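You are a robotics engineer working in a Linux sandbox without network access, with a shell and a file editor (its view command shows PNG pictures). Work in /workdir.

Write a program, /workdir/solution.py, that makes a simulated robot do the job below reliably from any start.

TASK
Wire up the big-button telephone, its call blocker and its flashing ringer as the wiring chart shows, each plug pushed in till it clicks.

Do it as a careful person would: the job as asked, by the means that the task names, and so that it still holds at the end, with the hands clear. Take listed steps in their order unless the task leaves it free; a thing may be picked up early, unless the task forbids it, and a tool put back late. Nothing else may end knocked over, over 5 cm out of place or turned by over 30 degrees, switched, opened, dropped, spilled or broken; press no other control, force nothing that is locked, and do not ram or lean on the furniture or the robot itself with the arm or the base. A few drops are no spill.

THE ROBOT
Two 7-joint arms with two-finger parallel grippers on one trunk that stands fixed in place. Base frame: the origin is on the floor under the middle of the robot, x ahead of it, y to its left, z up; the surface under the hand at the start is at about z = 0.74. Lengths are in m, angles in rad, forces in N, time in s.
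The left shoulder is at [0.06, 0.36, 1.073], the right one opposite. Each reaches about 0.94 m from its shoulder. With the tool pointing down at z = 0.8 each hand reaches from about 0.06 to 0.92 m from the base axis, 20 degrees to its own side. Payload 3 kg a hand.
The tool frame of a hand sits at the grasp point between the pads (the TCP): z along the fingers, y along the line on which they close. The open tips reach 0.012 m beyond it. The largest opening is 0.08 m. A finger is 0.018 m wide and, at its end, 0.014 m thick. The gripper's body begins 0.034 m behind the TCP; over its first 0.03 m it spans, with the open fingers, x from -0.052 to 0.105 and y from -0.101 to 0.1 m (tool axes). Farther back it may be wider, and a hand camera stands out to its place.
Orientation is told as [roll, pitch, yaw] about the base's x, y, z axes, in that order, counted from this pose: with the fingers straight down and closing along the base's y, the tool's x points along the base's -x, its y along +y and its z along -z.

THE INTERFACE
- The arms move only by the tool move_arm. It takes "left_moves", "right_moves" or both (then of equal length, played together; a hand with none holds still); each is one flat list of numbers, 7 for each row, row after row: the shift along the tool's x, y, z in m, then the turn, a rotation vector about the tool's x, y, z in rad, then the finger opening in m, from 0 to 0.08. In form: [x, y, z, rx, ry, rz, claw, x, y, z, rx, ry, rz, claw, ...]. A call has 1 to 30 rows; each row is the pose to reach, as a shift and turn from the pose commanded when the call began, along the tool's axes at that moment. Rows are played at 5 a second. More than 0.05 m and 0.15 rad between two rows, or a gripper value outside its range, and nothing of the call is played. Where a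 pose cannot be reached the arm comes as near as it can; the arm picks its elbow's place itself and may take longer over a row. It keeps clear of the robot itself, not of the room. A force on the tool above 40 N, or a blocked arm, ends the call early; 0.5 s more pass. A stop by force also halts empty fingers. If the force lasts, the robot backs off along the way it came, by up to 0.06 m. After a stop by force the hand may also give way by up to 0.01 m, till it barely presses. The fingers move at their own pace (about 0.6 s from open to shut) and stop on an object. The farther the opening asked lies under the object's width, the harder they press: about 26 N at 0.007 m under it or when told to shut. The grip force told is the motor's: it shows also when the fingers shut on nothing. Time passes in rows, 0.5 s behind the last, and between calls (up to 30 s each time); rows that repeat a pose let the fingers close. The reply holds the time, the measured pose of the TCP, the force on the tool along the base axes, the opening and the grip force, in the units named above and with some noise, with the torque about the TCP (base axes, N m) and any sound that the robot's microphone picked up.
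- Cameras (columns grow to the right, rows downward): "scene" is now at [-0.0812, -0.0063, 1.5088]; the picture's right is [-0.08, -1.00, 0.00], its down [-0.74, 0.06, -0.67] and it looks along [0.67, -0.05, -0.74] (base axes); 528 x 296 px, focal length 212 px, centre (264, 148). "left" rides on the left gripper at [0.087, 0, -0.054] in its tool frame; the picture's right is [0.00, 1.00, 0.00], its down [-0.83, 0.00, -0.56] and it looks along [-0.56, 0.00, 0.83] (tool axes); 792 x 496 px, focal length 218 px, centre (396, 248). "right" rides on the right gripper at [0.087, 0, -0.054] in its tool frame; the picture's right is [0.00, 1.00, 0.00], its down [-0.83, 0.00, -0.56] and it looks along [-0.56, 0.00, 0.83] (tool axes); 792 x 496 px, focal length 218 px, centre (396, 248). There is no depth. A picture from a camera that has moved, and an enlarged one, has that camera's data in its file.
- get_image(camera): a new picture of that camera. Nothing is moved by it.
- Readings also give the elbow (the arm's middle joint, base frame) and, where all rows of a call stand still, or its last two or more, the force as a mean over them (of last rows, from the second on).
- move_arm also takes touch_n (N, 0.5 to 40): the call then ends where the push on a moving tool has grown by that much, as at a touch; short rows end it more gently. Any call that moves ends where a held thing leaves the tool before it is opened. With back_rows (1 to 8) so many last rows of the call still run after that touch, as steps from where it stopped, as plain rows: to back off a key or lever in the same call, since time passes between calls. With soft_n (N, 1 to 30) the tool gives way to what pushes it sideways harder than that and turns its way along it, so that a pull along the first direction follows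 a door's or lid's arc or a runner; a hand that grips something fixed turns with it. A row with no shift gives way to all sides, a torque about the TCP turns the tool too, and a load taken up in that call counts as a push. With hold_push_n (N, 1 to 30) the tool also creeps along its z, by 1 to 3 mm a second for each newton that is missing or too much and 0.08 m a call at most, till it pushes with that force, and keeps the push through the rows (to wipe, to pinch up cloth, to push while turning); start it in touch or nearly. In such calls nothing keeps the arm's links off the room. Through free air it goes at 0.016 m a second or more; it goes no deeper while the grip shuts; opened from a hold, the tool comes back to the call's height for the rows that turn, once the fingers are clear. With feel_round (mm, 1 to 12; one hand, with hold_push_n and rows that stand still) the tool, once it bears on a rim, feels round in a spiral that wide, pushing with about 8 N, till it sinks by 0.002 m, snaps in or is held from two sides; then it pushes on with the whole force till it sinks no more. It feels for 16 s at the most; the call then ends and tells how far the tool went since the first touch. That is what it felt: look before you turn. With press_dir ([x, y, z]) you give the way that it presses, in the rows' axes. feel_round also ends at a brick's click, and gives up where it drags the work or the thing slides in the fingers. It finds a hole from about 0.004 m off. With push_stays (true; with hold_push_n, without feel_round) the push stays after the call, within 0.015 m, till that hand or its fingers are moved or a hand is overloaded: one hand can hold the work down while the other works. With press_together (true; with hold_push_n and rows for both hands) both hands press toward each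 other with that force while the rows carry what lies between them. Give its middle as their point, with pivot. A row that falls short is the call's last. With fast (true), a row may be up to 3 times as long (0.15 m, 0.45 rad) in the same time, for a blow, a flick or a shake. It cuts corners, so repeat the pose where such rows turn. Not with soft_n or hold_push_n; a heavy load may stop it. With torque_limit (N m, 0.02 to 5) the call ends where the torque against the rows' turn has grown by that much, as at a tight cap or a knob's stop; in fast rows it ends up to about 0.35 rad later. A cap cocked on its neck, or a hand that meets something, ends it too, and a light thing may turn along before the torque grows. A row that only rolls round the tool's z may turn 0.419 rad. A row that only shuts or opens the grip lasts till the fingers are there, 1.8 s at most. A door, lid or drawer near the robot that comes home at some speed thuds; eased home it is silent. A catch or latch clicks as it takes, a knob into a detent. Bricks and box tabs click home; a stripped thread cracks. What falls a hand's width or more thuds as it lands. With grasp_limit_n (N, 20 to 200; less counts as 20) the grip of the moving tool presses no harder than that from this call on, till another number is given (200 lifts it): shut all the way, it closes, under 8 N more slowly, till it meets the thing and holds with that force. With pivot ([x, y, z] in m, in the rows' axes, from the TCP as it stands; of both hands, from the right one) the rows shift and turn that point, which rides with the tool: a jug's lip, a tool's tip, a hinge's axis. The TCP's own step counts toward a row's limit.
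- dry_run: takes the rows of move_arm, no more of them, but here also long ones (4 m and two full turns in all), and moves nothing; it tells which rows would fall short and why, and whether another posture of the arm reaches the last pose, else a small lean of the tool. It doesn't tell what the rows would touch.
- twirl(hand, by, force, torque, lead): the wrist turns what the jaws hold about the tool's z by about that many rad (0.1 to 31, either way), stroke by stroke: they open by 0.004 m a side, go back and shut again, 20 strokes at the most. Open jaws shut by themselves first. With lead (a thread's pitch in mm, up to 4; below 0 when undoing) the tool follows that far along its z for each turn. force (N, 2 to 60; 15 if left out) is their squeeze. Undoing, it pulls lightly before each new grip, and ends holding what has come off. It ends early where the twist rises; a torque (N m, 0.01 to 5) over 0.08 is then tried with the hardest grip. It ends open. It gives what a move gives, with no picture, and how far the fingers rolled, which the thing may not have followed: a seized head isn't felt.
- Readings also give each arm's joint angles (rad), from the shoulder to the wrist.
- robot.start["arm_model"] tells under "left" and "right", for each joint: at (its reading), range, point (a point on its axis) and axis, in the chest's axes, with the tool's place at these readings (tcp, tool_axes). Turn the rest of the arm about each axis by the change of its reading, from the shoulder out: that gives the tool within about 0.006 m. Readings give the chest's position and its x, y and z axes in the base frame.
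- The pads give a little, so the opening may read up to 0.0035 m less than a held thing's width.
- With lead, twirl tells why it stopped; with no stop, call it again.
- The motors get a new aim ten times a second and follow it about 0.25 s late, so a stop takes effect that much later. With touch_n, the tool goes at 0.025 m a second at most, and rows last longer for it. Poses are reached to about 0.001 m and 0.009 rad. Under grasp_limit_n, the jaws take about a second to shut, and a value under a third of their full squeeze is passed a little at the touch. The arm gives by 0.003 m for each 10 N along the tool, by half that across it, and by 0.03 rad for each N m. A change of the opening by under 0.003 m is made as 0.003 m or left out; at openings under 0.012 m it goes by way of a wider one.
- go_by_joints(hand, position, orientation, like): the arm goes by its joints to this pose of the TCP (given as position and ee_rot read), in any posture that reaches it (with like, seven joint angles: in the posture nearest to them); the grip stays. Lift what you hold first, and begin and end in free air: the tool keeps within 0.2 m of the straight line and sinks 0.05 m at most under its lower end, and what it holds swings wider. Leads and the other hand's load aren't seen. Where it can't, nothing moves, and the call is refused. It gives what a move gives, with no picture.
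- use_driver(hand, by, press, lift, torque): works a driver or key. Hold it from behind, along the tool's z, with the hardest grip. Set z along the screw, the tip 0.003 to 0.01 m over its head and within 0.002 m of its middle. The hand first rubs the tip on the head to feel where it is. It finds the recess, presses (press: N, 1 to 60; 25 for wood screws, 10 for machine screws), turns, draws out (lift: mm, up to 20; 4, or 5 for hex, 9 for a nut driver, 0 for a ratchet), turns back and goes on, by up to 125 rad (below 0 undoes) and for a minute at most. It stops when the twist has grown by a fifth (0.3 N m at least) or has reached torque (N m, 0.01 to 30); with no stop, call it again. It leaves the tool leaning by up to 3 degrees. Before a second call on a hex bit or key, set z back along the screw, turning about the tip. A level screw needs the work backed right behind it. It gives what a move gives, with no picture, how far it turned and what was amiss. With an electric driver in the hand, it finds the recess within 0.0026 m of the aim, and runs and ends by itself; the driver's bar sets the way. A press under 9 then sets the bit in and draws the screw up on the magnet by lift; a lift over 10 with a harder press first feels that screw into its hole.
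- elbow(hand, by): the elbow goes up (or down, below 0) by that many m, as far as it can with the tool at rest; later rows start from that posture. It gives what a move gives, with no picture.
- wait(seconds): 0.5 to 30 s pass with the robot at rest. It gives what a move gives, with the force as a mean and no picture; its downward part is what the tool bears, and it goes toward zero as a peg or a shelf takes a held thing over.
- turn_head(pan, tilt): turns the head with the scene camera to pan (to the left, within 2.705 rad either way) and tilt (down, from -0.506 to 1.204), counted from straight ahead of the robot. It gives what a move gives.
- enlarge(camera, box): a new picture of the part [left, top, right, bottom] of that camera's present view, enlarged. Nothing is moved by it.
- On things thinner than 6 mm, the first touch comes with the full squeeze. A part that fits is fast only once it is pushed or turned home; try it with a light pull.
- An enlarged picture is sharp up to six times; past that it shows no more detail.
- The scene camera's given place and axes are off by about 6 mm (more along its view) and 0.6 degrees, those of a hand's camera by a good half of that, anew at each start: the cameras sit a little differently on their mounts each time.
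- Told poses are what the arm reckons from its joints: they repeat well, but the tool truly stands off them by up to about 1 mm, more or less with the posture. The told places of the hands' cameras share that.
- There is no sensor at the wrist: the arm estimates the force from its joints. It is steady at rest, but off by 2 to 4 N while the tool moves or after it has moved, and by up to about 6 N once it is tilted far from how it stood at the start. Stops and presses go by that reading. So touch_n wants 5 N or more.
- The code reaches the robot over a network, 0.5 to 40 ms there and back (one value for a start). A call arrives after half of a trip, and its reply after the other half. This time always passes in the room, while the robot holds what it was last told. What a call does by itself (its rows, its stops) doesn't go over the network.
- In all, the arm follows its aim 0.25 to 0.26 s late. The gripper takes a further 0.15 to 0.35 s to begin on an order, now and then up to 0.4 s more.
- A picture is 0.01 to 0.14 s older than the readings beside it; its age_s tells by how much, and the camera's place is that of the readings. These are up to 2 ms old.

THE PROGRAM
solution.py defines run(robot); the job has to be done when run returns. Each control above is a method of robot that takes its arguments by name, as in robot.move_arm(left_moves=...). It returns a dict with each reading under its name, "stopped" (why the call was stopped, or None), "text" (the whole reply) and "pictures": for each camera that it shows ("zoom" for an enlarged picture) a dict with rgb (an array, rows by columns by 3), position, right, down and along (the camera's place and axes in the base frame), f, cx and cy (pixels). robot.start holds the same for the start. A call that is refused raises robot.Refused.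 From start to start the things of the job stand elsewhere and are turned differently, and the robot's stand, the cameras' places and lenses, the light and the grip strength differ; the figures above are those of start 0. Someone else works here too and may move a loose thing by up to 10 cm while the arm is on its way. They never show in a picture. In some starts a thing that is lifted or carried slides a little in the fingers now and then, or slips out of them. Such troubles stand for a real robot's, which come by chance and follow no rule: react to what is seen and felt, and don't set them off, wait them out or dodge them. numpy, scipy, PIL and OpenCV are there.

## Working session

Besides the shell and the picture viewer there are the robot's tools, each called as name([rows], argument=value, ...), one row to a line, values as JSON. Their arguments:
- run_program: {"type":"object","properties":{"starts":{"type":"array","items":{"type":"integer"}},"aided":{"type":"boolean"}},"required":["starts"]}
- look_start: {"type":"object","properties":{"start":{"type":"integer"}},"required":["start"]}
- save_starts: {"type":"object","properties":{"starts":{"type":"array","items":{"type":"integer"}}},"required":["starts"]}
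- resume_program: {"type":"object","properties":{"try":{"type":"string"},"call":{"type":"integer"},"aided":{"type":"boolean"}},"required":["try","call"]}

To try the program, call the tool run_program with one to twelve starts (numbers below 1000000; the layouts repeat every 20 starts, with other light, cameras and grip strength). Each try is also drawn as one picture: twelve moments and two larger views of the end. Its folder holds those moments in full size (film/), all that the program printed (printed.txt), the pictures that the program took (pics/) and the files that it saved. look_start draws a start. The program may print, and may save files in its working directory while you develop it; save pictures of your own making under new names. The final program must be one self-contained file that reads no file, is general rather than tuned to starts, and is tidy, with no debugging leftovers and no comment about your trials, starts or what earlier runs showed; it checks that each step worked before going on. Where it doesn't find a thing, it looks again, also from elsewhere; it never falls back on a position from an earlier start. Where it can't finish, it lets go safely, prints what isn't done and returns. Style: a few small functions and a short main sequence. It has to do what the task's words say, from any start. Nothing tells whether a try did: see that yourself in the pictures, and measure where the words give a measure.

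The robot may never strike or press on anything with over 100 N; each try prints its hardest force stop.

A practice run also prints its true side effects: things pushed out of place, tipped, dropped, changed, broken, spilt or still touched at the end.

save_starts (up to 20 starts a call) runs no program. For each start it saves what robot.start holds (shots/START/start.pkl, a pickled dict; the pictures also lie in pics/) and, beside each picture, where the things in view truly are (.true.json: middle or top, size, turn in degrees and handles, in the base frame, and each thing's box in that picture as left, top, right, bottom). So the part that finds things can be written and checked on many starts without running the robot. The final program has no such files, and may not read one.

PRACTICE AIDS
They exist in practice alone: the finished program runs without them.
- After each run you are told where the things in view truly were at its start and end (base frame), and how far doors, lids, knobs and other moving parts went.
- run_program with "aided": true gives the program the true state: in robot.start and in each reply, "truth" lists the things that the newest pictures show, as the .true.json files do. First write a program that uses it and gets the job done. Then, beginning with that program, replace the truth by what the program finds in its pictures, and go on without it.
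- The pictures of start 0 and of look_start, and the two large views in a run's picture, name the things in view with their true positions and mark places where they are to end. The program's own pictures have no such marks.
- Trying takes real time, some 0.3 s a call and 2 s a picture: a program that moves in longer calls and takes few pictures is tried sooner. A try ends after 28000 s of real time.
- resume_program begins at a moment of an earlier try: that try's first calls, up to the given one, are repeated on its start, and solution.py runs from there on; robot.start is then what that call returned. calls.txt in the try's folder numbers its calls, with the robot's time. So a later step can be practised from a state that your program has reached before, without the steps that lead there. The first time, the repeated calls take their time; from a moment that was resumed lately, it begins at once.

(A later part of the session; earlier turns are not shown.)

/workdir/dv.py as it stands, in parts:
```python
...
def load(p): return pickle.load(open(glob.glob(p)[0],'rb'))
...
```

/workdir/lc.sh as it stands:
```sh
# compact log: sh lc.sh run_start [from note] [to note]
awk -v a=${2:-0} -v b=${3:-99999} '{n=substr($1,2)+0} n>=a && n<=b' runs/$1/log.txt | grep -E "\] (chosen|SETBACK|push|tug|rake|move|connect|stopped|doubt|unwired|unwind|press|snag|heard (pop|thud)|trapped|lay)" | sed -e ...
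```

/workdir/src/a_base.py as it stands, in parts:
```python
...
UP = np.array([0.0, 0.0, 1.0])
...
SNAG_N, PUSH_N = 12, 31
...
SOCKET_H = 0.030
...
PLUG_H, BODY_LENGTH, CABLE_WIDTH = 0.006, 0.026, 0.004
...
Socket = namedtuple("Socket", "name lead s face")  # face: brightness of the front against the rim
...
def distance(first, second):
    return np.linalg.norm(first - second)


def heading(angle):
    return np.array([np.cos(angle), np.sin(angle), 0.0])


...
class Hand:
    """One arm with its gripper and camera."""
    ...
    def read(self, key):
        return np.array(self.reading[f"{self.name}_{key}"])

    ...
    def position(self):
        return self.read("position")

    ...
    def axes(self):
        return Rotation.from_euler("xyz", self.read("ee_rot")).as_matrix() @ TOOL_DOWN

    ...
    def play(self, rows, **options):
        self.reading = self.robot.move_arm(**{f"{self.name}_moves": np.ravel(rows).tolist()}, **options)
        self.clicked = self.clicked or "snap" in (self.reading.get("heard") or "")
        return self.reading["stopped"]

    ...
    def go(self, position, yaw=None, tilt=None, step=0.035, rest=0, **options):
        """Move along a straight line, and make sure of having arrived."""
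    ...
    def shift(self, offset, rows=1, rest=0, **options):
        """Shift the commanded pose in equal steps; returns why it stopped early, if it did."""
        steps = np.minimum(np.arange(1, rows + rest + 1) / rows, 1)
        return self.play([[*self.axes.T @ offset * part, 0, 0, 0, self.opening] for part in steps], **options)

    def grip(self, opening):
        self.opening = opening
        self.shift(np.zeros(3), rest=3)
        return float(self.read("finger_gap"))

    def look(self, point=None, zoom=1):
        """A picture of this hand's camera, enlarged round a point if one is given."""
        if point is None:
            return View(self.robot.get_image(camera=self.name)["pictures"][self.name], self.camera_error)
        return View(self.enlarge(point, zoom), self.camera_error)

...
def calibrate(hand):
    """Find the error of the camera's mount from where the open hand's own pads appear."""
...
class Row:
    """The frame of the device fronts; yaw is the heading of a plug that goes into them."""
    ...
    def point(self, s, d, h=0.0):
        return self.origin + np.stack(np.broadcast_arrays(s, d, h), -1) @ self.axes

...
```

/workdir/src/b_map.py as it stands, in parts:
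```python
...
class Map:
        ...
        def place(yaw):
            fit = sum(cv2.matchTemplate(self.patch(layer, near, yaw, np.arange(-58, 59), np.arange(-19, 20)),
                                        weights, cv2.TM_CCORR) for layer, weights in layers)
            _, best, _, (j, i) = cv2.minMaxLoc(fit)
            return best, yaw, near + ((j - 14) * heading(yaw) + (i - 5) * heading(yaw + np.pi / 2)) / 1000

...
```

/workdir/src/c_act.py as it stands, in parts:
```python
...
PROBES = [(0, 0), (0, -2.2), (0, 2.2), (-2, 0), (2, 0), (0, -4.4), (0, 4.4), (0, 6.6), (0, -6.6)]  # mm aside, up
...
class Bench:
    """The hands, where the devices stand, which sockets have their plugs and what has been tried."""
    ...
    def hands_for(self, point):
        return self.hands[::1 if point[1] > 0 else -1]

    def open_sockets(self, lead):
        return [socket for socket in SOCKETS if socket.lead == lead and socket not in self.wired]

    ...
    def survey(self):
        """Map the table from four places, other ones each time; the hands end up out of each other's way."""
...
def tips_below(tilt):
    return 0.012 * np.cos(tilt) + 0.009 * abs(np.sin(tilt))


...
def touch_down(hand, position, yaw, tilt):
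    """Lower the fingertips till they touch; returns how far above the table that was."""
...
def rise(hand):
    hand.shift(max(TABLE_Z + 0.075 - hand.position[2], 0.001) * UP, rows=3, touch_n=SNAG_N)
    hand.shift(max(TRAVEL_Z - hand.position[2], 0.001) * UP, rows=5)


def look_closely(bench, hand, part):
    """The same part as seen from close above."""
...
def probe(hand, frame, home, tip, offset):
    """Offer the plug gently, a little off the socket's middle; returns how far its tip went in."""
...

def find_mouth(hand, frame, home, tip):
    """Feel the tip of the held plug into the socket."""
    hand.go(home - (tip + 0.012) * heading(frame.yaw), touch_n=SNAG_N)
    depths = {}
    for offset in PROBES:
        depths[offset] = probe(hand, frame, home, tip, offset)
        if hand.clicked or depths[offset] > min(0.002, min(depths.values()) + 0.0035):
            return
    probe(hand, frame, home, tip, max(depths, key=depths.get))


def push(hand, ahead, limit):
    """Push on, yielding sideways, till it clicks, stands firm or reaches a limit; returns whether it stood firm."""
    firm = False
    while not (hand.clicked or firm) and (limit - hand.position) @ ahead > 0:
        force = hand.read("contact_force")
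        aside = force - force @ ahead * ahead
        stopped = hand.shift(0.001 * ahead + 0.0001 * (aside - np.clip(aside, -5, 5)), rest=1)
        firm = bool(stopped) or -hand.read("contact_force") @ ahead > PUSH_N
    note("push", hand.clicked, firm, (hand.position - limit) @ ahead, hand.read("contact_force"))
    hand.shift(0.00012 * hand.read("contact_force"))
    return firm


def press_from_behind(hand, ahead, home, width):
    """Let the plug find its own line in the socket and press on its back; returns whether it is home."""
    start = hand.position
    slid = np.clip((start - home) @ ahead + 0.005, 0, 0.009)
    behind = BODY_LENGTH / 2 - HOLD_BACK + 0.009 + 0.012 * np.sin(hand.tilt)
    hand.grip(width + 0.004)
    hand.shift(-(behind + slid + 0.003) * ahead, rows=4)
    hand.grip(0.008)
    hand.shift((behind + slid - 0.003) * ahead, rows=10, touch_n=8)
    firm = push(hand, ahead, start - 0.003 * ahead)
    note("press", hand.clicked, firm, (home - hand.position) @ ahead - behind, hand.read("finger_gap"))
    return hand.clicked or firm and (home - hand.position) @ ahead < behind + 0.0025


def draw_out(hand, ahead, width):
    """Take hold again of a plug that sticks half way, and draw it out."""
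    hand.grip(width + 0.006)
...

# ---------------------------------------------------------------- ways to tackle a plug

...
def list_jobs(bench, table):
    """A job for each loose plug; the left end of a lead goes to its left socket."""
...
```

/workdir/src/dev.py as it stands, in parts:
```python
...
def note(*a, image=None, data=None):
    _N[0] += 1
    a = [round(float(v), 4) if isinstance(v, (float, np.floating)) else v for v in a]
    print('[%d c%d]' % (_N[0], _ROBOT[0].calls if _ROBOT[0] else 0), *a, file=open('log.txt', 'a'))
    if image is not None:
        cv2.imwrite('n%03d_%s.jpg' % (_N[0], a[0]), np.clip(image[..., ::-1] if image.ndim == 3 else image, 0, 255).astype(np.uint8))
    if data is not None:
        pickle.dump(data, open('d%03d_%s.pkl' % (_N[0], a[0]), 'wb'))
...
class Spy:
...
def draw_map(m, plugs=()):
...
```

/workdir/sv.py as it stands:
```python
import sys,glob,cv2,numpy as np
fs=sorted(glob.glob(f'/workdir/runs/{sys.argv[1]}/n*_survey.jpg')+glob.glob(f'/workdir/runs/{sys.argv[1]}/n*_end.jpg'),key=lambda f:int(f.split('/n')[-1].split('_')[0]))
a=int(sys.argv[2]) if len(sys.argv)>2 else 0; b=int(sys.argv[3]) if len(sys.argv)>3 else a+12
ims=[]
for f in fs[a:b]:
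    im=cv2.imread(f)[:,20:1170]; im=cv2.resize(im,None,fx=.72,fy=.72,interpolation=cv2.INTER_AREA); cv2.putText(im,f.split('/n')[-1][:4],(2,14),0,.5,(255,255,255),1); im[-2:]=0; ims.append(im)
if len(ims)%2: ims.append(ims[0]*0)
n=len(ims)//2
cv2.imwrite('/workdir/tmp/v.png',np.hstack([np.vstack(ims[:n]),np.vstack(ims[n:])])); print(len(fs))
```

resume_program(try="020_start2", call=955, aided=true)

```text
start 2: the program ran to its end; ended at 1516 s after 136 calls; force stops 0; side effects: tl red lead a is still touched; picture: runs/021_start2/film.png
truly, at the start (base frame, m): grey telephone lead middle [0.653, 0.407, 0.743]; grey lead plug middle [0.666, 0.56, 0.746], turned -5.0 degrees; grey lead plug middle [0.638, 0.255, 0.746], turned 173.0 degrees; white telephone lead middle [0.614, 0.006, 0.743]; white lead plug middle [0.589, 0.263, 0.746], turned 5.0 degrees; white lead plug middle [0.638, -0.251, 0.746], turned -175.0 degrees; blue telephone lead middle [0.696, -0.059, 0.743]; blue lead plug middle [0.668, 0.107, 0.746], turned 9.0 degrees; blue lead plug middle [0.723, -0.225, 0.746], turned -171.0 degrees; black telephone lead middle [0.576, 0.167, 0.747]; black lead plug middle [0.682, 0.28, 0.746], turned -38.0 degrees; black lead plug middle [0.473, 0.073, 0.705], turned 137.0 degrees; red telephone lead middle [0.574, 0.245, 0.743]; red lead plug middle [0.558, 0.551, 0.746], turned 3.0 degrees; red lead plug middle [0.591, -0.061, 0.746], turned -177.0 degrees
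truly, at the end (base frame, m): white telephone lead middle [0.578, 0.217, 0.747]; white lead plug middle [0.714, 0.387, 0.77], turned -84.0 degrees; white lead plug middle [0.592, -0.023, 0.746], turned -164.0 degrees; blue telephone lead middle [0.675, -0.1, 0.756]; blue lead plug middle [0.756, -0.025, 0.77], turned -87.0 degrees; blue lead plug middle [0.768, -0.152, 0.77], turned -84.0 degrees; black telephone lead middle [0.665, 0.323, 0.759]; black lead plug middle [0.726, 0.247, 0.77], turned -86.0 degrees; black lead plug middle [0.717, 0.341, 0.77], turned -84.0 degrees; red telephone lead middle [0.517, 0.096, 0.729]; red lead plug middle [0.728, 0.198, 0.77], turned -84.0 degrees; red lead plug middle [0.564, -0.087, 0.746], turned -120.0 degrees; big-button telephone middle [0.859, 0.03, 0.773], turned -84.0 degrees; big-button telephone handset middle [0.866, -0.03, 0.815], turned -85.0 degrees; wiring chart middle [0.948, 0.445, 0.873], turned -83.0 degrees; notebook middle [1.118, -0.271, 0.746], turned -92.0 degrees
0.0/3:4 0.1/3:7 0.1/3:11 0.1/3:14 1.8/5:11 2.0/5:14 2.6/6:16 2.6/6:17 3.1/6:18 3.6/6:21 3.7/6:22 4.2/7:23 5.3/7:24 6.2/7:26 7.0/7:26 7.4/7:26 8.3/7:26 9.2/7:27 10.6/7:26 11.2/7:26 12.9/7:26 13.7/7:26 14.7/7:26 14.7/7:28
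14.7/7:28 14.7/7:25 14.7/7:22 14.7/7:18 14.7/7:15 14.7/7:12 14.7/7:9 14.6/7:6 14.6/7:4 14.6/7:1 14.6/7:-3 14.6/7:-6 14.2/7:-8 13.9/7:-10 13.8/7:-13 13.8/7:-15 7.1/-0:1 5.7/-1:1 4.7/-2:1 3.7/-3:1 2.8/-4:1 1.7/-5:1
2.9/-4:1 3.9/-3:2 4.9/-2:2 5.7/-1:2 6.7/-0:2 7.8/1:1 8.4/2:2 8.6/2:4 8.6/2:8 8.7/2:11 8.7/2:14 8.7/2:17 8.7/2:20 8.9/2:23 13.4/5:15 13.4/5:15 13.7/6:17 14.2/6:20 14.7/7:22 14.7/7:24 14.7/7:27 14.9/7:30
```

```bash
cd /workdir && cat > tmp/x0.py <<'E'

def setup(robot):
    global hand, ahead, p0, side, R
    R = robot = Spy(robot)
    hands=[Hand(robot,'left'),Hand(robot,'right')]
    hand=min(hands,key=lambda h:h.position[2]); hand.opening=0
    r,p,y=hand.read('ee_rot'); hand.yaw,hand.tilt=y,-p
    ahead=heading(y); p0=hand.position; side=heading(y+np.pi/2)
def true():
    R.get_image(camera=hand.name)
    t=min((t for t in (R.truth['things'] if isinstance(R.truth,dict) else R.truth) if t['name'].endswith('lead plug')),key=lambda t:distance(np.array(t['centre']),hand.position))
    return t
def show(tag=''):
    A=np.array([ahead,side,UP]); h=hand.reading.get('heard'); t=true()
    print(tag,'p',(A@(hand.position-p0)*1000).round(1),'t',(A@(np.array(t['centre'])-p0)*1000).round(0),'F',(A@hand.read('contact_force')).round(0),'M',(A@hand.read('moment')).round(2),h or '')
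E
cat > tmp/x1.py <<'E'
def run(robot):
    setup(robot); print(true())
    show()
    for i in range(6):
        hand.shift(.002*ahead,rows=2,rest=2); show()
    cv2.imwrite('a.png',hand.look(hand.position+.02*ahead-.008*UP,5).rgb[...,::-1])
    for v in (UP,UP,-UP,-UP,-UP,-UP,UP,UP,side,side,-side,-side,-side,-side):
        hand.shift(.001*v,rest=2); show('z%+d'%v[2] if v[2] else 'y%+d'%round(v@side))
E
cat src/a_base.py src/b_map.py src/c_act.py src/dev.py tmp/x0.py tmp/x1.py > solution.py
```

```text
(no output)
```

resume_program(try="020_start2", call=955, aided=true)

```text
start 2: the program crashed; ended at 1461 s after 14 calls; force stops 0; side effects: tl red lead a is still touched; picture: runs/022_start2/film.png
truly, at the start (base frame, m): grey telephone lead middle [0.653, 0.407, 0.743]; grey lead plug middle [0.666, 0.56, 0.746], turned -5.0 degrees; grey lead plug middle [0.638, 0.255, 0.746], turned 173.0 degrees; white telephone lead middle [0.614, 0.006, 0.743]; white lead plug middle [0.589, 0.263, 0.746], turned 5.0 degrees; white lead plug middle [0.638, -0.251, 0.746], turned -175.0 degrees; blue telephone lead middle [0.696, -0.059, 0.743]; blue lead plug middle [0.668, 0.107, 0.746], turned 9.0 degrees; blue lead plug middle [0.723, -0.225, 0.746], turned -171.0 degrees; black telephone lead middle [0.576, 0.167, 0.747]; black lead plug middle [0.682, 0.28, 0.746], turned -38.0 degrees; black lead plug middle [0.473, 0.073, 0.705], turned 137.0 degrees; red telephone lead middle [0.574, 0.245, 0.743]; red lead plug middle [0.558, 0.551, 0.746], turned 3.0 degrees; red lead plug middle [0.591, -0.061, 0.746], turned -177.0 degrees
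truly, at the end (base frame, m): white telephone lead middle [0.578, 0.217, 0.747]; white lead plug middle [0.714, 0.387, 0.77], turned -84.0 degrees; white lead plug middle [0.592, -0.023, 0.746], turned -164.0 degrees; blue telephone lead middle [0.675, -0.1, 0.756]; blue lead plug middle [0.756, -0.025, 0.77], turned -87.0 degrees; blue lead plug middle [0.768, -0.152, 0.77], turned -84.0 degrees; black telephone lead middle [0.665, 0.323, 0.759]; black lead plug middle [0.726, 0.247, 0.77], turned -86.0 degrees; black lead plug middle [0.717, 0.341, 0.77], turned -84.0 degrees; red telephone lead middle [0.516, 0.096, 0.728]; red lead plug middle [0.728, 0.198, 0.769], turned -84.0 degrees; red lead plug middle [0.564, -0.087, 0.746], turned -120.0 degrees; big-button telephone middle [0.859, 0.03, 0.773], turned -84.0 degrees; big-button telephone handset middle [0.866, -0.03, 0.815], turned -85.0 degrees; wiring chart middle [0.948, 0.445, 0.873], turned -83.0 degrees; notebook middle [1.118, -0.271, 0.746], turned -92.0 degrees
{'name': 'red lead plug', 'centre': [0.724, 0.198, 0.769], 'size': [0.012, 0.012, 0.046], 'yaw': -84.0, 'tilt': 90, 'foot_top_z': [0.763, 0.776]}
 p [0. 0. 0.] t [ 3. -0. -8.] F [-0.  0. -1.] M [-0.22 -0.13 -0.21] 
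 p [ 0.1 -0.   0.1] t [ 3. -0. -8.] F [-7.  1.  1.] M [-0.21 -0.1  -0.18] 
 p [ 0.1 -0.   0.1] t [ 3. -0. -8.] F [-14.   2.   3.] M [-0.21 -0.11 -0.14] 
 p [ 2.  -0.   0.6] t [ 5. -0. -7.] F [-13.   2.   2.] M [-0.3  -0.08 -0.13] 
 p [ 2.5 -0.1  0.6] t [ 6. -1. -7.] F [-17.   3.   3.] M [-0.21 -0.16 -0.06] 
 p [ 3.7 -0.2 -0.4] t [ 6. -1. -8.] F [-20.   3.   3.] M [-0.3  -0.15  0.08] 
 p [ 4.2 -0.2 -0.7] t [ 7. -1. -8.] F [-22.   3.   3.] M [-0.19 -0.1  -0.06] 
Traceback (most recent call last):
  File "solution.py", line 1131, in run
    cv2.imwrite('a.png',hand.look(hand.position+.02*ahead-.008*UP,5).rgb[...,::-1])
                        ~~~~~~~~~^^^^^^^^^^^^^^^^^^^^^^^^^^^^^^^^^^^
  File "solution.py", line 212, in look
    return View(self.enlarge(point, zoom), self.camera_error)
                ~~~~~~~~~~~~^^^^^^^^^^^^^
  File "solution.py", line 215, in enlarge
    first = self.robot.start["pictures"][self.name]
            ~~~~~~~~~~~~~~~~~~~~~~~~~~~~^^^^^^^^^^^
KeyError: 'left'
```

```bash
cd /workdir && sed -i 's/^    ahead=heading(y); p0/    R.start["pictures"]={h.name:R.get_image(camera=h.name)["pictures"][h.name] for h in hands}\n    ahead=heading(y); p0/' tmp/x0.py && sed -i 's/; print(true())//; s/rest=2); show()$/rest=2)/' tmp/x1.py && cat src/a_base.py src/b_map.py src/c_act.py src/dev.py tmp/x0.py tmp/x1.py > solution.py
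```

```text
(no output)
```

resume_program(try="020_start2", call=955, aided=true)

```text
start 2: the program ran to its end; ended at 1477 s after 38 calls; force stops 0; side effects: tl red lead a is still touched; picture: runs/023_start2/film.png
truly, at the start (base frame, m): grey telephone lead middle [0.653, 0.407, 0.743]; grey lead plug middle [0.666, 0.56, 0.746], turned -5.0 degrees; grey lead plug middle [0.638, 0.255, 0.746], turned 173.0 degrees; white telephone lead middle [0.614, 0.006, 0.743]; white lead plug middle [0.589, 0.263, 0.746], turned 5.0 degrees; white lead plug middle [0.638, -0.251, 0.746], turned -175.0 degrees; blue telephone lead middle [0.696, -0.059, 0.743]; blue lead plug middle [0.668, 0.107, 0.746], turned 9.0 degrees; blue lead plug middle [0.723, -0.225, 0.746], turned -171.0 degrees; black telephone lead middle [0.576, 0.167, 0.747]; black lead plug middle [0.682, 0.28, 0.746], turned -38.0 degrees; black lead plug middle [0.473, 0.073, 0.705], turned 137.0 degrees; red telephone lead middle [0.574, 0.245, 0.743]; red lead plug middle [0.558, 0.551, 0.746], turned 3.0 degrees; red lead plug middle [0.591, -0.061, 0.746], turned -177.0 degrees
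truly, at the end (base frame, m): white telephone lead middle [0.578, 0.217, 0.747]; white lead plug middle [0.714, 0.387, 0.77], turned -84.0 degrees; white lead plug middle [0.592, -0.023, 0.746], turned -164.0 degrees; blue telephone lead middle [0.675, -0.1, 0.756]; blue lead plug middle [0.756, -0.025, 0.77], turned -87.0 degrees; blue lead plug middle [0.768, -0.152, 0.77], turned -84.0 degrees; black telephone lead middle [0.665, 0.323, 0.759]; black lead plug middle [0.726, 0.247, 0.77], turned -86.0 degrees; black lead plug middle [0.717, 0.341, 0.77], turned -84.0 degrees; red telephone lead middle [0.518, 0.097, 0.729]; red lead plug middle [0.73, 0.199, 0.769], turned -84.0 degrees; red lead plug middle [0.564, -0.087, 0.746], turned -120.0 degrees; big-button telephone middle [0.859, 0.03, 0.773], turned -84.0 degrees; big-button telephone handset middle [0.866, -0.03, 0.815], turned -85.0 degrees; wiring chart middle [0.948, 0.445, 0.873], turned -83.0 degrees; notebook middle [1.118, -0.271, 0.746], turned -92.0 degrees
 p [0. 0. 0.] t [ 3. -0. -8.] F [-0.  0. -1.] M [-0.22 -0.13 -0.21] 
z+1 p [ 6.6 -0.1 -0.2] t [ 9.  0. -8.] F [-14.   2.  -1.] M [-0.17  0.01 -0.1 ] 
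z+1 p [ 6.6 -0.1 -0.1] t [ 9.  0. -8.] F [-13.   2.  -3.] M [-0.14  0.03 -0.1 ] 
z-1 p [ 6.6 -0.1 -0.2] t [ 9.  0. -8.] F [-14.   2.  -1.] M [-0.14  0.   -0.12] 
z-1 p [ 6.6 -0.1 -0.2] t [ 9.  0. -8.] F [-15.   2.   1.] M [-0.14 -0.03 -0.1 ] 
z-1 p [ 6.6 -0.1 -0.2] t [ 9.  0. -8.] F [-16.   3.   3.] M [-0.16 -0.06 -0.11] 
z-1 p [ 6.7 -0.1 -0.3] t [ 9.  0. -8.] F [-17.   3.   5.] M [-0.14 -0.07 -0.08] 
z+1 p [ 6.7 -0.1 -0.3] t [ 9.  0. -8.] F [-16.   3.   3.] M [-0.16 -0.06 -0.09] 
z+1 p [ 6.7 -0.1 -0.3] t [ 9.  0. -8.] F [-15.   2.   1.] M [-0.14 -0.03 -0.11] 
y+1 p [ 6.7  0.  -0.3] t [ 9.  0. -8.] F [-14.   1.   1.] M [-0.16 -0.01 -0.14] 
y+1 p [ 6.7  0.1 -0.3] t [ 9.  0. -8.] F [-14.  -1.   0.] M [-0.18 -0.   -0.18] 
y-1 p [ 6.8  0.  -0.3] t [ 9.  0. -8.] F [-15.   1.   1.] M [-0.15 -0.01 -0.15] 
y-1 p [ 6.8  0.  -0.3] t [ 9.  0. -8.] F [-15.   2.   1.] M [-0.14 -0.03 -0.11] 
y-1 p [ 6.8 -0.1 -0.3] t [ 9.  0. -8.] F [-16.   4.   1.] M [-0.14 -0.03 -0.06] 
y-1 p [ 6.8 -0.2 -0.3] t [ 9.  0. -8.] F [-17.   6.   2.] M [-0.13 -0.02 -0.03]
```

View /workdir/runs/023_start2/a.png

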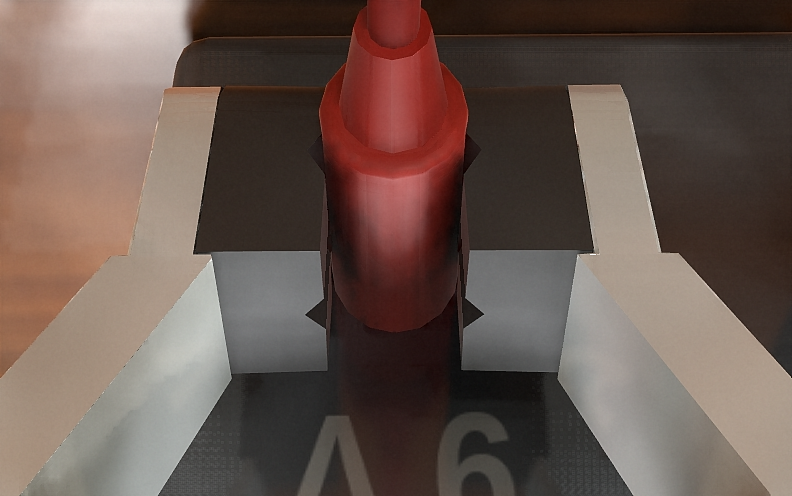

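```bash
cd /workdir && cat > tmp/x1.py <<'E'
def rel():
    t=true(); ph=[x for x in (R.truth['things'] if isinstance(R.truth,dict) else R.truth) if x['name']=='big-button telephone'][0]
    a=np.radians(ph['yaw']+90); v=np.array(ph['centre'])-t['centre']
    return '%.1f/%d,%d'%(v@heading(a)*1000,t['yaw'],ph['yaw'])
def run(robot):
    setup(robot); A=np.array([ahead,side,UP])
    def rep(tag=''): print(tag,'%.1f'%((hand.position-p0)@ahead*1000),rel(),(A@hand.read('contact_force')).round(0),hand.reading.get('heard') or '')
    for i in range(40):
        hand.shift(.001*ahead,rest=1)
        if i%3==0 or hand.reading.get('heard'): rep()
        if -hand.read('contact_force')@ahead>26: break
    for v in (UP,UP,-UP,-UP,-UP,-UP,UP,UP,side,side,-side,-side,-side,-side):
        hand.shift(.002*v,rest=2); rep('z%+d'%v[2] if v[2] else 'y%+d'%round(v@side))
E
cat src/a_base.py src/b_map.py src/c_act.py src/dev.py tmp/x0.py tmp/x1.py > solution.py
```

```text
(no output)
```

resume_program(try="020_start16", call=527, aided=true)

```text
start 16: the program ran to its end; ended at 799 s after 64 calls; force stops 0; side effects: tl blue lead a is still touched; picture: runs/024_start16/film.png
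truly, at the start (base frame, m): grey telephone lead middle [0.572, 0.232, 0.743]; grey lead plug middle [0.607, 0.381, 0.746], turned -13.0 degrees; grey lead plug middle [0.536, 0.084, 0.746], turned 167.0 degrees; white telephone lead middle [0.46, -0.069, 0.743]; white lead plug middle [0.465, 0.189, 0.746], turned -1.0 degrees; white lead plug middle [0.453, -0.327, 0.746], turned 179.0 degrees; blue telephone lead middle [0.537, -0.214, 0.743]; blue lead plug middle [0.516, -0.047, 0.746], turned 7.0 degrees; blue lead plug middle [0.558, -0.382, 0.746], turned -173.0 degrees; black telephone lead middle [0.591, 0.071, 0.743]; black lead plug middle [0.608, 0.226, 0.746], turned -7.0 degrees; black lead plug middle [0.573, -0.085, 0.746], turned 173.0 degrees; red telephone lead middle [0.437, 0.052, 0.743]; red lead plug middle [0.462, 0.357, 0.746], turned -5.0 degrees; red lead plug middle [0.413, -0.253, 0.746], turned 175.0 degrees; big-button telephone handset middle [0.692, -0.175, 0.815], turned -98.0 degrees
truly, at the end (base frame, m): grey telephone lead middle [0.558, 0.352, 0.76]; grey lead plug middle [0.642, 0.403, 0.77], turned -95.0 degrees; grey lead plug middle [0.635, 0.299, 0.77], turned -95.0 degrees; white telephone lead middle [0.472, -0.021, 0.743]; white lead plug middle [0.483, 0.236, 0.746], turned 0.0 degrees; white lead plug middle [0.454, -0.278, 0.746], turned 177.0 degrees; blue telephone lead middle [0.506, -0.215, 0.758]; blue lead plug middle [0.597, -0.151, 0.77], turned -97.0 degrees; blue lead plug middle [0.587, -0.287, 0.77], turned -94.0 degrees; black telephone lead middle [0.538, 0.159, 0.758]; black lead plug middle [0.625, 0.207, 0.77], turned -95.0 degrees; black lead plug middle [0.618, 0.113, 0.77], turned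 -95.0 degrees; red telephone lead middle [0.437, 0.052, 0.743]; red lead plug middle [0.461, 0.357, 0.746], turned -4.0 degrees; big-button telephone handset middle [0.704, -0.176, 0.815], turned -95.0 degrees; big-button telephone middle [0.71, -0.116, 0.773], turned -95.0 degrees
 0.0 111.7/-98,-98 [-4.  1. -3.] 
 0.8 111.7/-98,-98 [-11.  -1.   0.] 
 3.4 112.5/-98,-97 [-7. -1. -2.] 
 7.4 111.4/-98,-97 [-5.  1. -4.] 
 9.0 111.0/-98,-96 [-12.  -1.  -2.] 
 10.2 110.9/-98,-96 [-17.  -6.   0.] 
 12.9 110.7/-98,-95 [-21.  -8.   0.] 
 14.5 109.6/-98,-95 [-25.  -7.   2.] 
 16.4 109.5/-98,-95 [-27.  -8.   4.] 
z+1 16.7 109.5/-98,-95 [-27.  -8.   0.] 
z+1 16.8 109.5/-98,-95 [-26.  -7.  -4.] 
z-1 16.8 109.5/-98,-95 [-27.  -7.   0.] 
z-1 16.8 109.5/-98,-95 [-26.  -7.   4.] 
z-1 16.9 109.5/-98,-95 [-27.  -8.   8.] 
z-1 17.7 109.5/-98,-95 [-25.  -9.  10.] 
z+1 18.1 109.5/-98,-95 [-23.  -7.   6.] 
z+1 18.1 109.5/-98,-95 [-22.  -6.   2.] 
y+1 18.2 109.5/-98,-95 [-22. -10.   2.] 
y+1 19.1 109.5/-98,-95 [-22. -14.   3.] 
y-1 19.2 109.5/-98,-95 [-21. -10.   2.] 
y-1 19.2 109.5/-98,-95 [-19.  -6.   1.] 
y-1 19.3 109.5/-98,-95 [-18.  -2.   0.] 
y-1 19.3 109.5/-97,-95 [-18.   2.  -1.]
```

```bash
cd /workdir && python3 - <<'E'
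s=open('src/c_act.py').read()
old=s[s.index('def find_mouth'):s.index('# ---------------------------------------------------------------- ways')]
new='''def find_mouth(hand, frame, home, tip):
    """Feel the tip of the held plug into the socket; returns whether it went in."""
    hand.go(home - (tip + 0.012) * heading(frame.yaw), touch_n=SNAG_N)
    depths = {}
    for offset in PROBES:
        depths[offset] = probe(hand, frame, home, tip, offset)
        if hand.clicked or depths[offset] > 0.002:
            return True
    face = np.median(list(depths.values()))
    return probe(hand, frame, home, tip, max(depths, key=depths.get)) > face + 0.0015


def wiggle(hand, frame):
    """Ease a plug that binds, by a small spiral across the push."""
    radii = np.r_[np.linspace(0.0005, 0.003, 26), 0, 0]
    spiral = [radius * heading(0.9 * step) @ frame.axes[[0, 2, 1]] for step, radius in enumerate(radii)]
    return hand.play([[*hand.axes.T @ offset, 0, 0, 0, hand.opening] for offset in spiral])


def push(hand, frame, limit):
    """Push on, yielding sideways, till it clicks, stands firm or reaches a limit; returns whether it stood firm."""
    ahead, firm = heading(frame.yaw), 0
    for _ in range(70):
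        force = hand.read("contact_force")
        if hand.clicked or firm >= 2 or (limit - hand.position) @ ahead < 0:
            break
        if -force @ ahead > PUSH_N:
            firm += 2 if wiggle(hand, frame) else 1
        elif hand.shift(0.001 * ahead + 0.0003 * (force - force @ ahead * ahead), rest=1):
            firm = 2
    note("push", hand.clicked, firm, (hand.position - limit) @ ahead, frame.axes @ hand.read("contact_force"))
    hand.shift(0.00025 * hand.read("contact_force"), rows=2)
    return firm >= 2


def press_from_behind(hand, frame, width):
    """Let the plug find its own line in the socket and press on its back; returns whether it is still in there."""
    s, d, h = frame.place(hand.position)
    level = SOCKET_H + 0.012 * np.cos(hand.tilt) - 0.009 * np.sin(hand.tilt)
    hand.grip(width + 0.004)
    hand.go(frame.point(s, d + 0.038, h), step=0.01, touch_n=SNAG_N)
    hand.grip(0.0085)
    for lower in (0.001, 0.003, -0.001):
        s, back, _ = frame.place(hand.position)
        hand.go(frame.point(s, back + 0.003, level - lower))
        hand.shift(0.03 * heading(frame.yaw), rows=14, touch_n=8)
        firm = push(hand, frame, frame.point(s, d + 0.006))
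        note("press", hand.clicked, firm, frame.place(hand.position)[1] - d, hand.read("finger_gap"))
        if hand.clicked or not firm:
            break
    return hand.clicked or firm


def draw_out(hand, ahead, width):
    """Take hold again of a plug that sticks half way, and draw it out."""
    hand.grip(width + 0.006)
    hand.shift(0.016 * ahead - 0.002 * UP, rows=8, touch_n=8)
    hand.grip(0)
    hand.shift(-0.05 * ahead, rows=14, touch_n=PUSH_N)


'''
s=s.replace(old,new)
open('src/c_act.py','w').write(s)
E
cat > tmp/x1.py <<'E'
def run(robot):
    setup(robot)
    frame=Row(np.r_[p0[:2],.74],hand.yaw)
    push(hand,frame,p0+.04*ahead); show()
    if not hand.clicked: print(press_from_behind(hand,frame,.012)); show()
    print(open('log.txt').read())
E
cat src/a_base.py src/b_map.py src/c_act.py src/dev.py tmp/x0.py tmp/x1.py > solution.py
```

```text
(no output)
```

resume_program(try="020_start16", call=527, aided=true)

```text
start 16: the program ran to its end; ended at 783 s after 29 calls; force stops 0; side effects: tl blue lead a is still touched; picture: runs/025_start16/film.png
truly, at the start (base frame, m): grey telephone lead middle [0.572, 0.232, 0.743]; grey lead plug middle [0.607, 0.381, 0.746], turned -13.0 degrees; grey lead plug middle [0.536, 0.084, 0.746], turned 167.0 degrees; white telephone lead middle [0.46, -0.069, 0.743]; white lead plug middle [0.465, 0.189, 0.746], turned -1.0 degrees; white lead plug middle [0.453, -0.327, 0.746], turned 179.0 degrees; blue telephone lead middle [0.537, -0.214, 0.743]; blue lead plug middle [0.516, -0.047, 0.746], turned 7.0 degrees; blue lead plug middle [0.558, -0.382, 0.746], turned -173.0 degrees; black telephone lead middle [0.591, 0.071, 0.743]; black lead plug middle [0.608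, 0.226, 0.746], turned -7.0 degrees; black lead plug middle [0.573, -0.085, 0.746], turned 173.0 degrees; red telephone lead middle [0.437, 0.052, 0.743]; red lead plug middle [0.462, 0.357, 0.746], turned -5.0 degrees; red lead plug middle [0.413, -0.253, 0.746], turned 175.0 degrees; big-button telephone handset middle [0.692, -0.175, 0.815], turned -98.0 degrees
truly, at the end (base frame, m): grey telephone lead middle [0.558, 0.352, 0.76]; grey lead plug middle [0.642, 0.403, 0.77], turned -95.0 degrees; grey lead plug middle [0.635, 0.299, 0.77], turned -95.0 degrees; white telephone lead middle [0.472, -0.021, 0.743]; white lead plug middle [0.483, 0.236, 0.746], turned 0.0 degrees; white lead plug middle [0.454, -0.278, 0.746], turned 177.0 degrees; blue telephone lead middle [0.506, -0.215, 0.758]; blue lead plug middle [0.599, -0.152, 0.77], turned -97.0 degrees; blue lead plug middle [0.587, -0.287, 0.77], turned -94.0 degrees; black telephone lead middle [0.538, 0.159, 0.758]; black lead plug middle [0.625, 0.207, 0.77], turned -95.0 degrees; black lead plug middle [0.618, 0.113, 0.77], turned -95.0 degrees; red telephone lead middle [0.437, 0.052, 0.743]; red lead plug middle [0.461, 0.357, 0.746], turned -4.0 degrees; big-button telephone handset middle [0.704, -0.177, 0.815], turned -95.0 degrees; big-button telephone middle [0.71, -0.117, 0.773], turned -95.0 degrees
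 p [16.6 -5.  -0.3] t [22. -5. -9.] F [-7.  4. -3.] M [-0.1  -0.13  0.19] 
[1 c27] heard snap
[2 c27] push True 0 -0.0234 [-0.721  21.7055 -0.2   ]
```

resume_program(try="020_start4", call=793, aided=true)

```text
start 4: the program ran to its end; ended at 1341 s after 61 calls; force stops 0; side effects: tl blue lead a is still touched; picture: runs/026_start4/film.png
truly, at the start (base frame, m): grey telephone lead middle [0.628, 0.294, 0.743]; grey lead plug middle [0.614, 0.447, 0.746], turned 5.0 degrees; grey lead plug middle [0.64, 0.142, 0.746], turned -175.0 degrees; white telephone lead middle [0.595, 0.042, 0.743]; white lead plug middle [0.596, 0.3, 0.746], turned 1.0 degrees; white lead plug middle [0.593, -0.215, 0.746], turned 180.0 degrees; blue telephone lead middle [0.632, -0.188, 0.744]; blue lead plug middle [0.675, -0.025, 0.746], turned -20.0 degrees; blue lead plug middle [0.62, -0.354, 0.746], turned -176.0 degrees; black telephone lead middle [0.587, -0.073, 0.747]; black lead plug middle [0.455, -0.02, 0.72], turned 81.0 degrees; black lead plug middle [0.68, -0.188, 0.746], turned -165.0 degrees; red telephone lead middle [0.599, -0.027, 0.744]; red lead plug middle [0.541, 0.272, 0.746], turned 12.0 degrees; red lead plug middle [0.676, -0.318, 0.746], turned -160.0 degrees; wiring chart middle [0.982, 0.251, 0.873], turned -91.0 degrees
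truly, at the end (base frame, m): grey telephone lead middle [0.575, 0.371, 0.755]; grey lead plug middle [0.702, 0.406, 0.77], turned -87.0 degrees; grey lead plug middle [0.534, 0.256, 0.746], turned -173.0 degrees; white telephone lead middle [0.554, 0.024, 0.743]; white lead plug middle [0.501, 0.257, 0.747], turned 32.0 degrees; white lead plug middle [0.537, -0.227, 0.746], turned -177.0 degrees; blue telephone lead middle [0.652, -0.217, 0.759]; blue lead plug middle [0.735, -0.147, 0.77], turned 95.0 degrees; blue lead plug middle [0.742, -0.285, 0.77], turned 94.0 degrees; black telephone lead middle [0.654, 0.19, 0.761]; black lead plug middle [0.71, 0.211, 0.77], turned -87.0 degrees; black lead plug middle [0.716, 0.116, 0.77], turned 85.0 degrees; red telephone lead middle [0.563, -0.041, 0.745]; red lead plug middle [0.52, 0.26, 0.746], turned 8.0 degrees; red lead plug middle [0.671, -0.319, 0.746], turned -149.0 degrees; big-button telephone handset middle [0.842, -0.154, 0.815], turned -86.0 degrees
 p [22.2  1.2  1.1] t [27.  1. -9.] F [-7.  4. -4.] M [0.26 0.17 0.43] 
True
 p [1.2 3.  1.3] t [29.  3. -8.] F [-4.  2.  1.] M [-0.09  0.08  0.28] 
[1 c35] push False 2 -0.0173 [-4.0358 21.2017 -2.    ]
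[2 c59] heard snap
[3 c59] push True 0 -0.0148 [-1.3326 16.0497  0.3   ]
[4 c60] press True False 0.021 0.0087
```

```bash
cd /workdir
sh lc.sh 020_start13 | sed 's/|unwind[^|]*//g; s/SETBACK something is in the way of the fingers/INWAY/; s/push True[^|]*/OK/' | cut -c1-130 | head -24; python3 sv.py 020_start13 0 18
```

```text
[11c30] grey -.010 .169 1.732 |connect left line terminal LINE .12 .007 |OK
[23c80] grey .226 .149 -1.601 |tug 1.192 [.193 .147] [.143 .176] .0
[29c106] grey .177 .180 -1.478 |connect left call blocker LINE .12 .007 |OK
[41c153] white* .231 .166 1.593 |move .344 [.231 .166] [.181 .16 ] .0
[47c180] black .367 .048 1.610 |rake black [.367 .028] .082 -.000 True
[51c201] black .368 .087 1.767 |lay the black lead offers no hold |move 1.007 [.368 .087] [.318 .142 ] -.5 |SETBACK the black lead
[58c215] black .369 .088 1.802 |move .992 [.369 .088] [.344 .142 ] -.5 |INWAY
[65c235] black .369 .088 1.785 |rake black [.369 .068] .046 -.000 False
[69c255] black .378 .128 1.942 |tug 3.413 [.410 .115] [.362 .128 ] -.5 |INWAY
[76c276] black .378 .129 1.994 |move .899 [.378 .129] [.328 .124 ] -.5 |INWAY
[83c296] black .676 .037 -1.478 |rake black [.676 .017] .094 -.000 False
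[87c317] black .376 .127 1.889 |connect left call blocker 6 V .12 .007 |INWAY 
[98c344] black .376 .128 1.942 |tug 3.670 [.424 .111] [.376 .132 ] -.5 |INWAY
[105c365] black .683 .120 -1.705 |move 1.802 [.683 .120] [.683 .196 ] .5 |INWAY
[112c385] red* .669 .144 -1.513 |tug 2.355 [.586 .155] [.661 .188] .0
[118c412] blue .718 .129 -1.566 |tug 2.578 [.607 .135] [.582 .184] .0 |INWAY
[125c433] blue .718 .129 -1.566 |move .459 [.718 .129] [.693 .178] .0
[131c460] blue .692 .185 -1.653 |connect right flashing ringer BELL .12 .006 |INWAY 
[142c487] blue .691 .185 -1.653 |move .609 [.691 .185] [.691 .214] .0
[148c513] blue .69 .210 -1.705 |connect right flashing ringer BELL .12 .006 |OK
[160c561] blue .443 .171 1.697 |connect right telephone BELL .3 .005 |INWAY
[170c587] blue .444 .171 1.697 |move .899 [.444 .171] [.469 .124] -.5
[176c613] blue .469 .123 1.174 |connect right telephone BELL .3 .005 |OK
35
```

View /workdir/tmp/v.png

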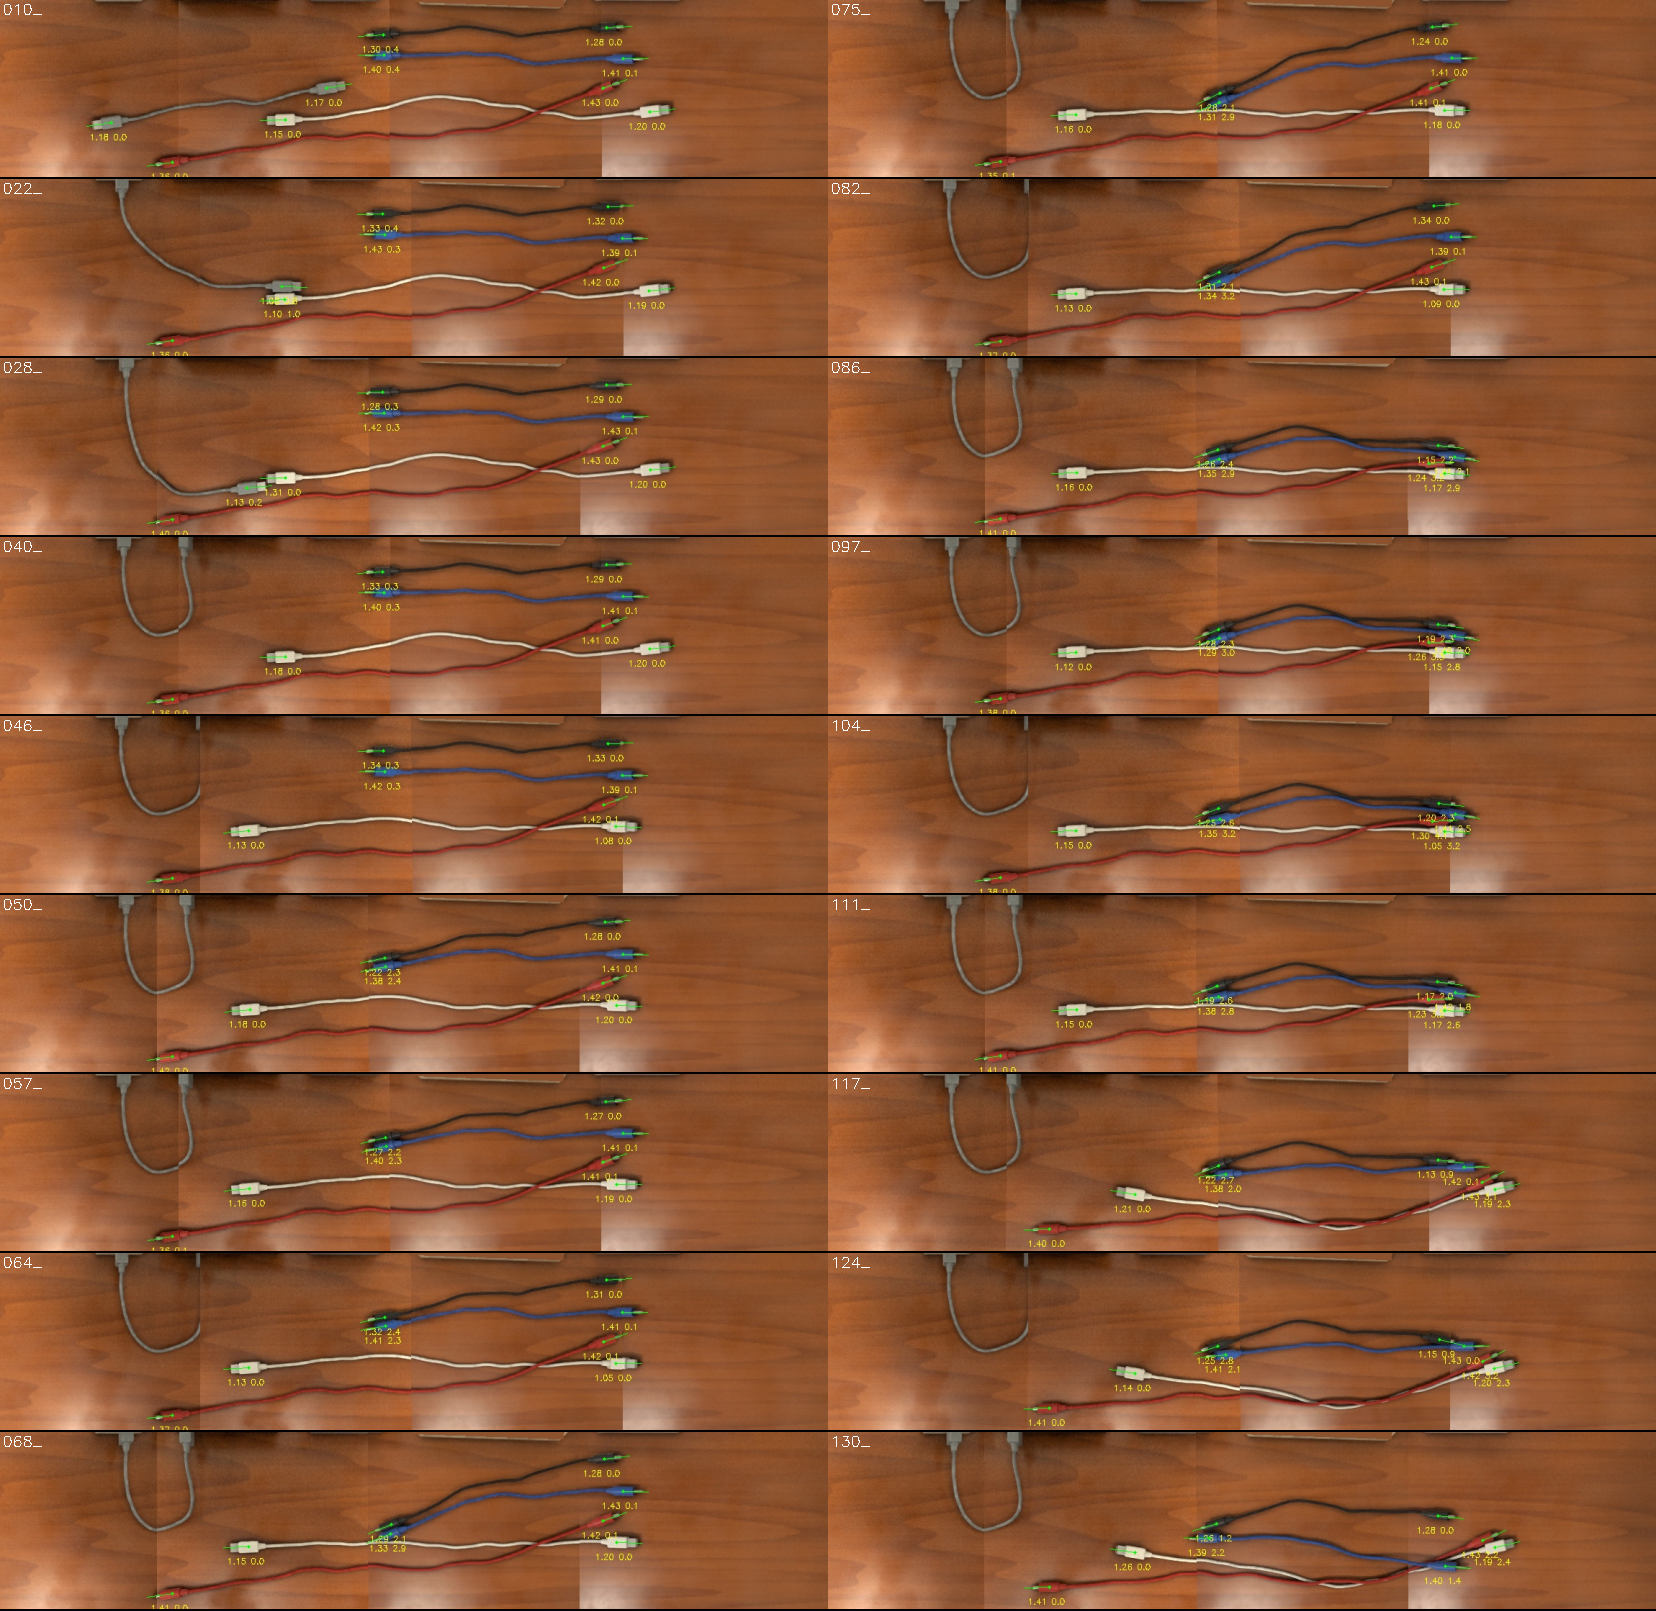

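```bash
cd /workdir && cat > tmp/x2.py <<'E'

def restore(robot, pkl):
    robot = Spy(robot)
    robot.start["pictures"]={n:robot.get_image(camera=n)["pictures"][n] for n in ('left','right')}
    views,row,phone,wired=pickle.loads(pkl)
    b=Bench(robot); b.row=Row(row['origin'],row['yaw']); b.phone=Row(phone['origin'],phone['yaw']); b.wired={Socket(*w) for w in wired}
    for h in b.hands:
        r,p,y=h.read('ee_rot'); h.yaw,h.tilt=y,-p
        calibrate(h)
    return b
def plugs_of(b):
    t=b.survey(); J=list_jobs(b,t); note('survey',image=draw_map(t)[0])
    return {(j.plug.lead,'L' if j.socket==b.open_sockets(j.plug.lead)[0] else 'R'):j for j in J}
E
cat > mkx.sh <<'E'
# sh mkx.sh run_start noteno : solution.py = sources + x2 (restore) + state + x1
python3 - <<P > tmp/xs.py
import pickle,glob
v=pickle.load(open(glob.glob('/workdir/runs/$1/d%03d_*.pkl'%$2)[0],'rb')); print('STATE=',repr(pickle.dumps((None,)+tuple(v[1:]))))
P
cat src/a_base.py src/b_map.py src/c_act.py src/dev.py tmp/x2.py tmp/xs.py tmp/x1.py > solution.py
E
cat > tmp/x1.py <<'E'
def drag(b,plug,hook,way,yaw,tilt,n):
    hand=b.hands_for(plug.centre)[0]
    plug=look_closely(b,hand,plug)
    edge=plug.centre+hook
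    start=edge-(0.012*np.sin(tilt)-np.sign(tilt)*0.009*np.cos(tilt))*heading(yaw)+(tips_below(tilt)+0.001-PLUG_H)*UP
    hand.opening=0
    ex=touch_down(hand,start,yaw,tilt)
    st=hand.shift(way,rows=20,hold_push_n=n,press_dir=(hand.axes.T@-UP).tolist())
    print(plug.lead,round(ex,4),st,(hand.position-start-way).round(4),hand.read('contact_force'))
    hand.shift(.006*UP); rise(hand)
def run(robot):
    b=restore(robot,STATE); out=b.row.axes[1]
    J=plugs_of(b)
    p=J['blue','L'].plug; n=heading(p.yaw+np.pi/2); drag(b,p,-.005*n,.03*n,p.yaw-np.pi/2,.4,4)
    p=J['white','R'].plug; n=heading(p.yaw-np.pi/2); drag(b,p,-.002*n,.04*n,p.yaw+np.pi/2,.4,4)
    J=plugs_of(b)
    p=J['black','R'].plug; n=heading(p.yaw+np.pi/2); drag(b,p,-.005*n,.03*n,p.yaw+np.pi/2,-.4,4)
    p=J['blue','L'].plug; drag(b,p,0*n,.05*heading(p.yaw),p.yaw,.1,4)
    J=plugs_of(b)
E
sh mkx.sh 020_start13 86
```

```text
(no output)
```

resume_program(try="020_start13", call=317)

```text
start 13: the program ran to its end; ended at 632 s after 76 calls; force stops 0; side effects: none; picture: runs/027_start13/film.png
truly, at the start (base frame, m): grey telephone lead middle [0.625, 0.203, 0.743]; grey lead plug middle [0.601, 0.354, 0.746], turned 9.0 degrees; grey lead plug middle [0.647, 0.052, 0.746], turned -171.0 degrees; white telephone lead middle [0.616, -0.144, 0.743]; white lead plug middle [0.603, 0.112, 0.746], turned 2.0 degrees; white lead plug middle [0.612, -0.399, 0.746], turned -174.0 degrees; blue telephone lead middle [0.688, -0.194, 0.743]; blue lead plug middle [0.692, -0.025, 0.746], turned -1.0 degrees; blue lead plug middle [0.684, -0.362, 0.746], turned 179.0 degrees; black telephone lead middle [0.725, -0.181, 0.743]; black lead plug middle [0.721, -0.025, 0.746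], turned 1.0 degrees; black lead plug middle [0.728, -0.338, 0.746], turned -179.0 degrees; red telephone lead middle [0.582, -0.035, 0.743]; red lead plug middle [0.545, 0.268, 0.746], turned 8.0 degrees; red lead plug middle [0.644, -0.332, 0.746], turned -160.0 degrees; big-button telephone handset middle [0.853, -0.237, 0.815], turned -92.0 degrees
truly, at the end (base frame, m): grey telephone lead middle [0.677, 0.285, 0.76]; grey lead plug middle [0.759, 0.341, 0.77], turned -91.0 degrees; grey lead plug middle [0.757, 0.237, 0.77], turned -91.0 degrees; white telephone lead middle [0.587, -0.085, 0.743]; white lead plug middle [0.61, 0.169, 0.746], turned -20.0 degrees; white lead plug middle [0.575, -0.342, 0.746], turned 167.0 degrees; blue telephone lead middle [0.616, -0.198, 0.743]; blue lead plug middle [0.633, -0.366, 0.746], turned -177.0 degrees; black telephone lead middle [0.665, -0.188, 0.743]; black lead plug middle [0.641, -0.034, 0.746], turned 15.0 degrees; black lead plug middle [0.683, -0.343, 0.746], turned -172.0 degrees; red telephone lead middle [0.574, -0.023, 0.743]; red lead plug middle [0.545, 0.281, 0.746], turned 7.0 degrees; red lead plug middle [0.614, -0.326, 0.746], turned -167.0 degrees; big-button telephone handset middle [0.853, -0.237, 0.815], turned -92.0 degrees; big-button telephone middle [0.855, -0.177, 0.773], turned -92.0 degrees
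blue 0.0092 None [ 0.0013  0.0009 -0.0011] [2.6 0.  3.3]
white 0.0123 None [0.0013 0.0004 0.0111] [ 2.1 -0.1  3.2]
black 0.0078 None [-0.0008  0.0007 -0.0012] [-4.6  1.3  4.6]
blue 0.0122 None [ 0.0015 -0.0005  0.0021] [ 1.  -1.   4.5]
```

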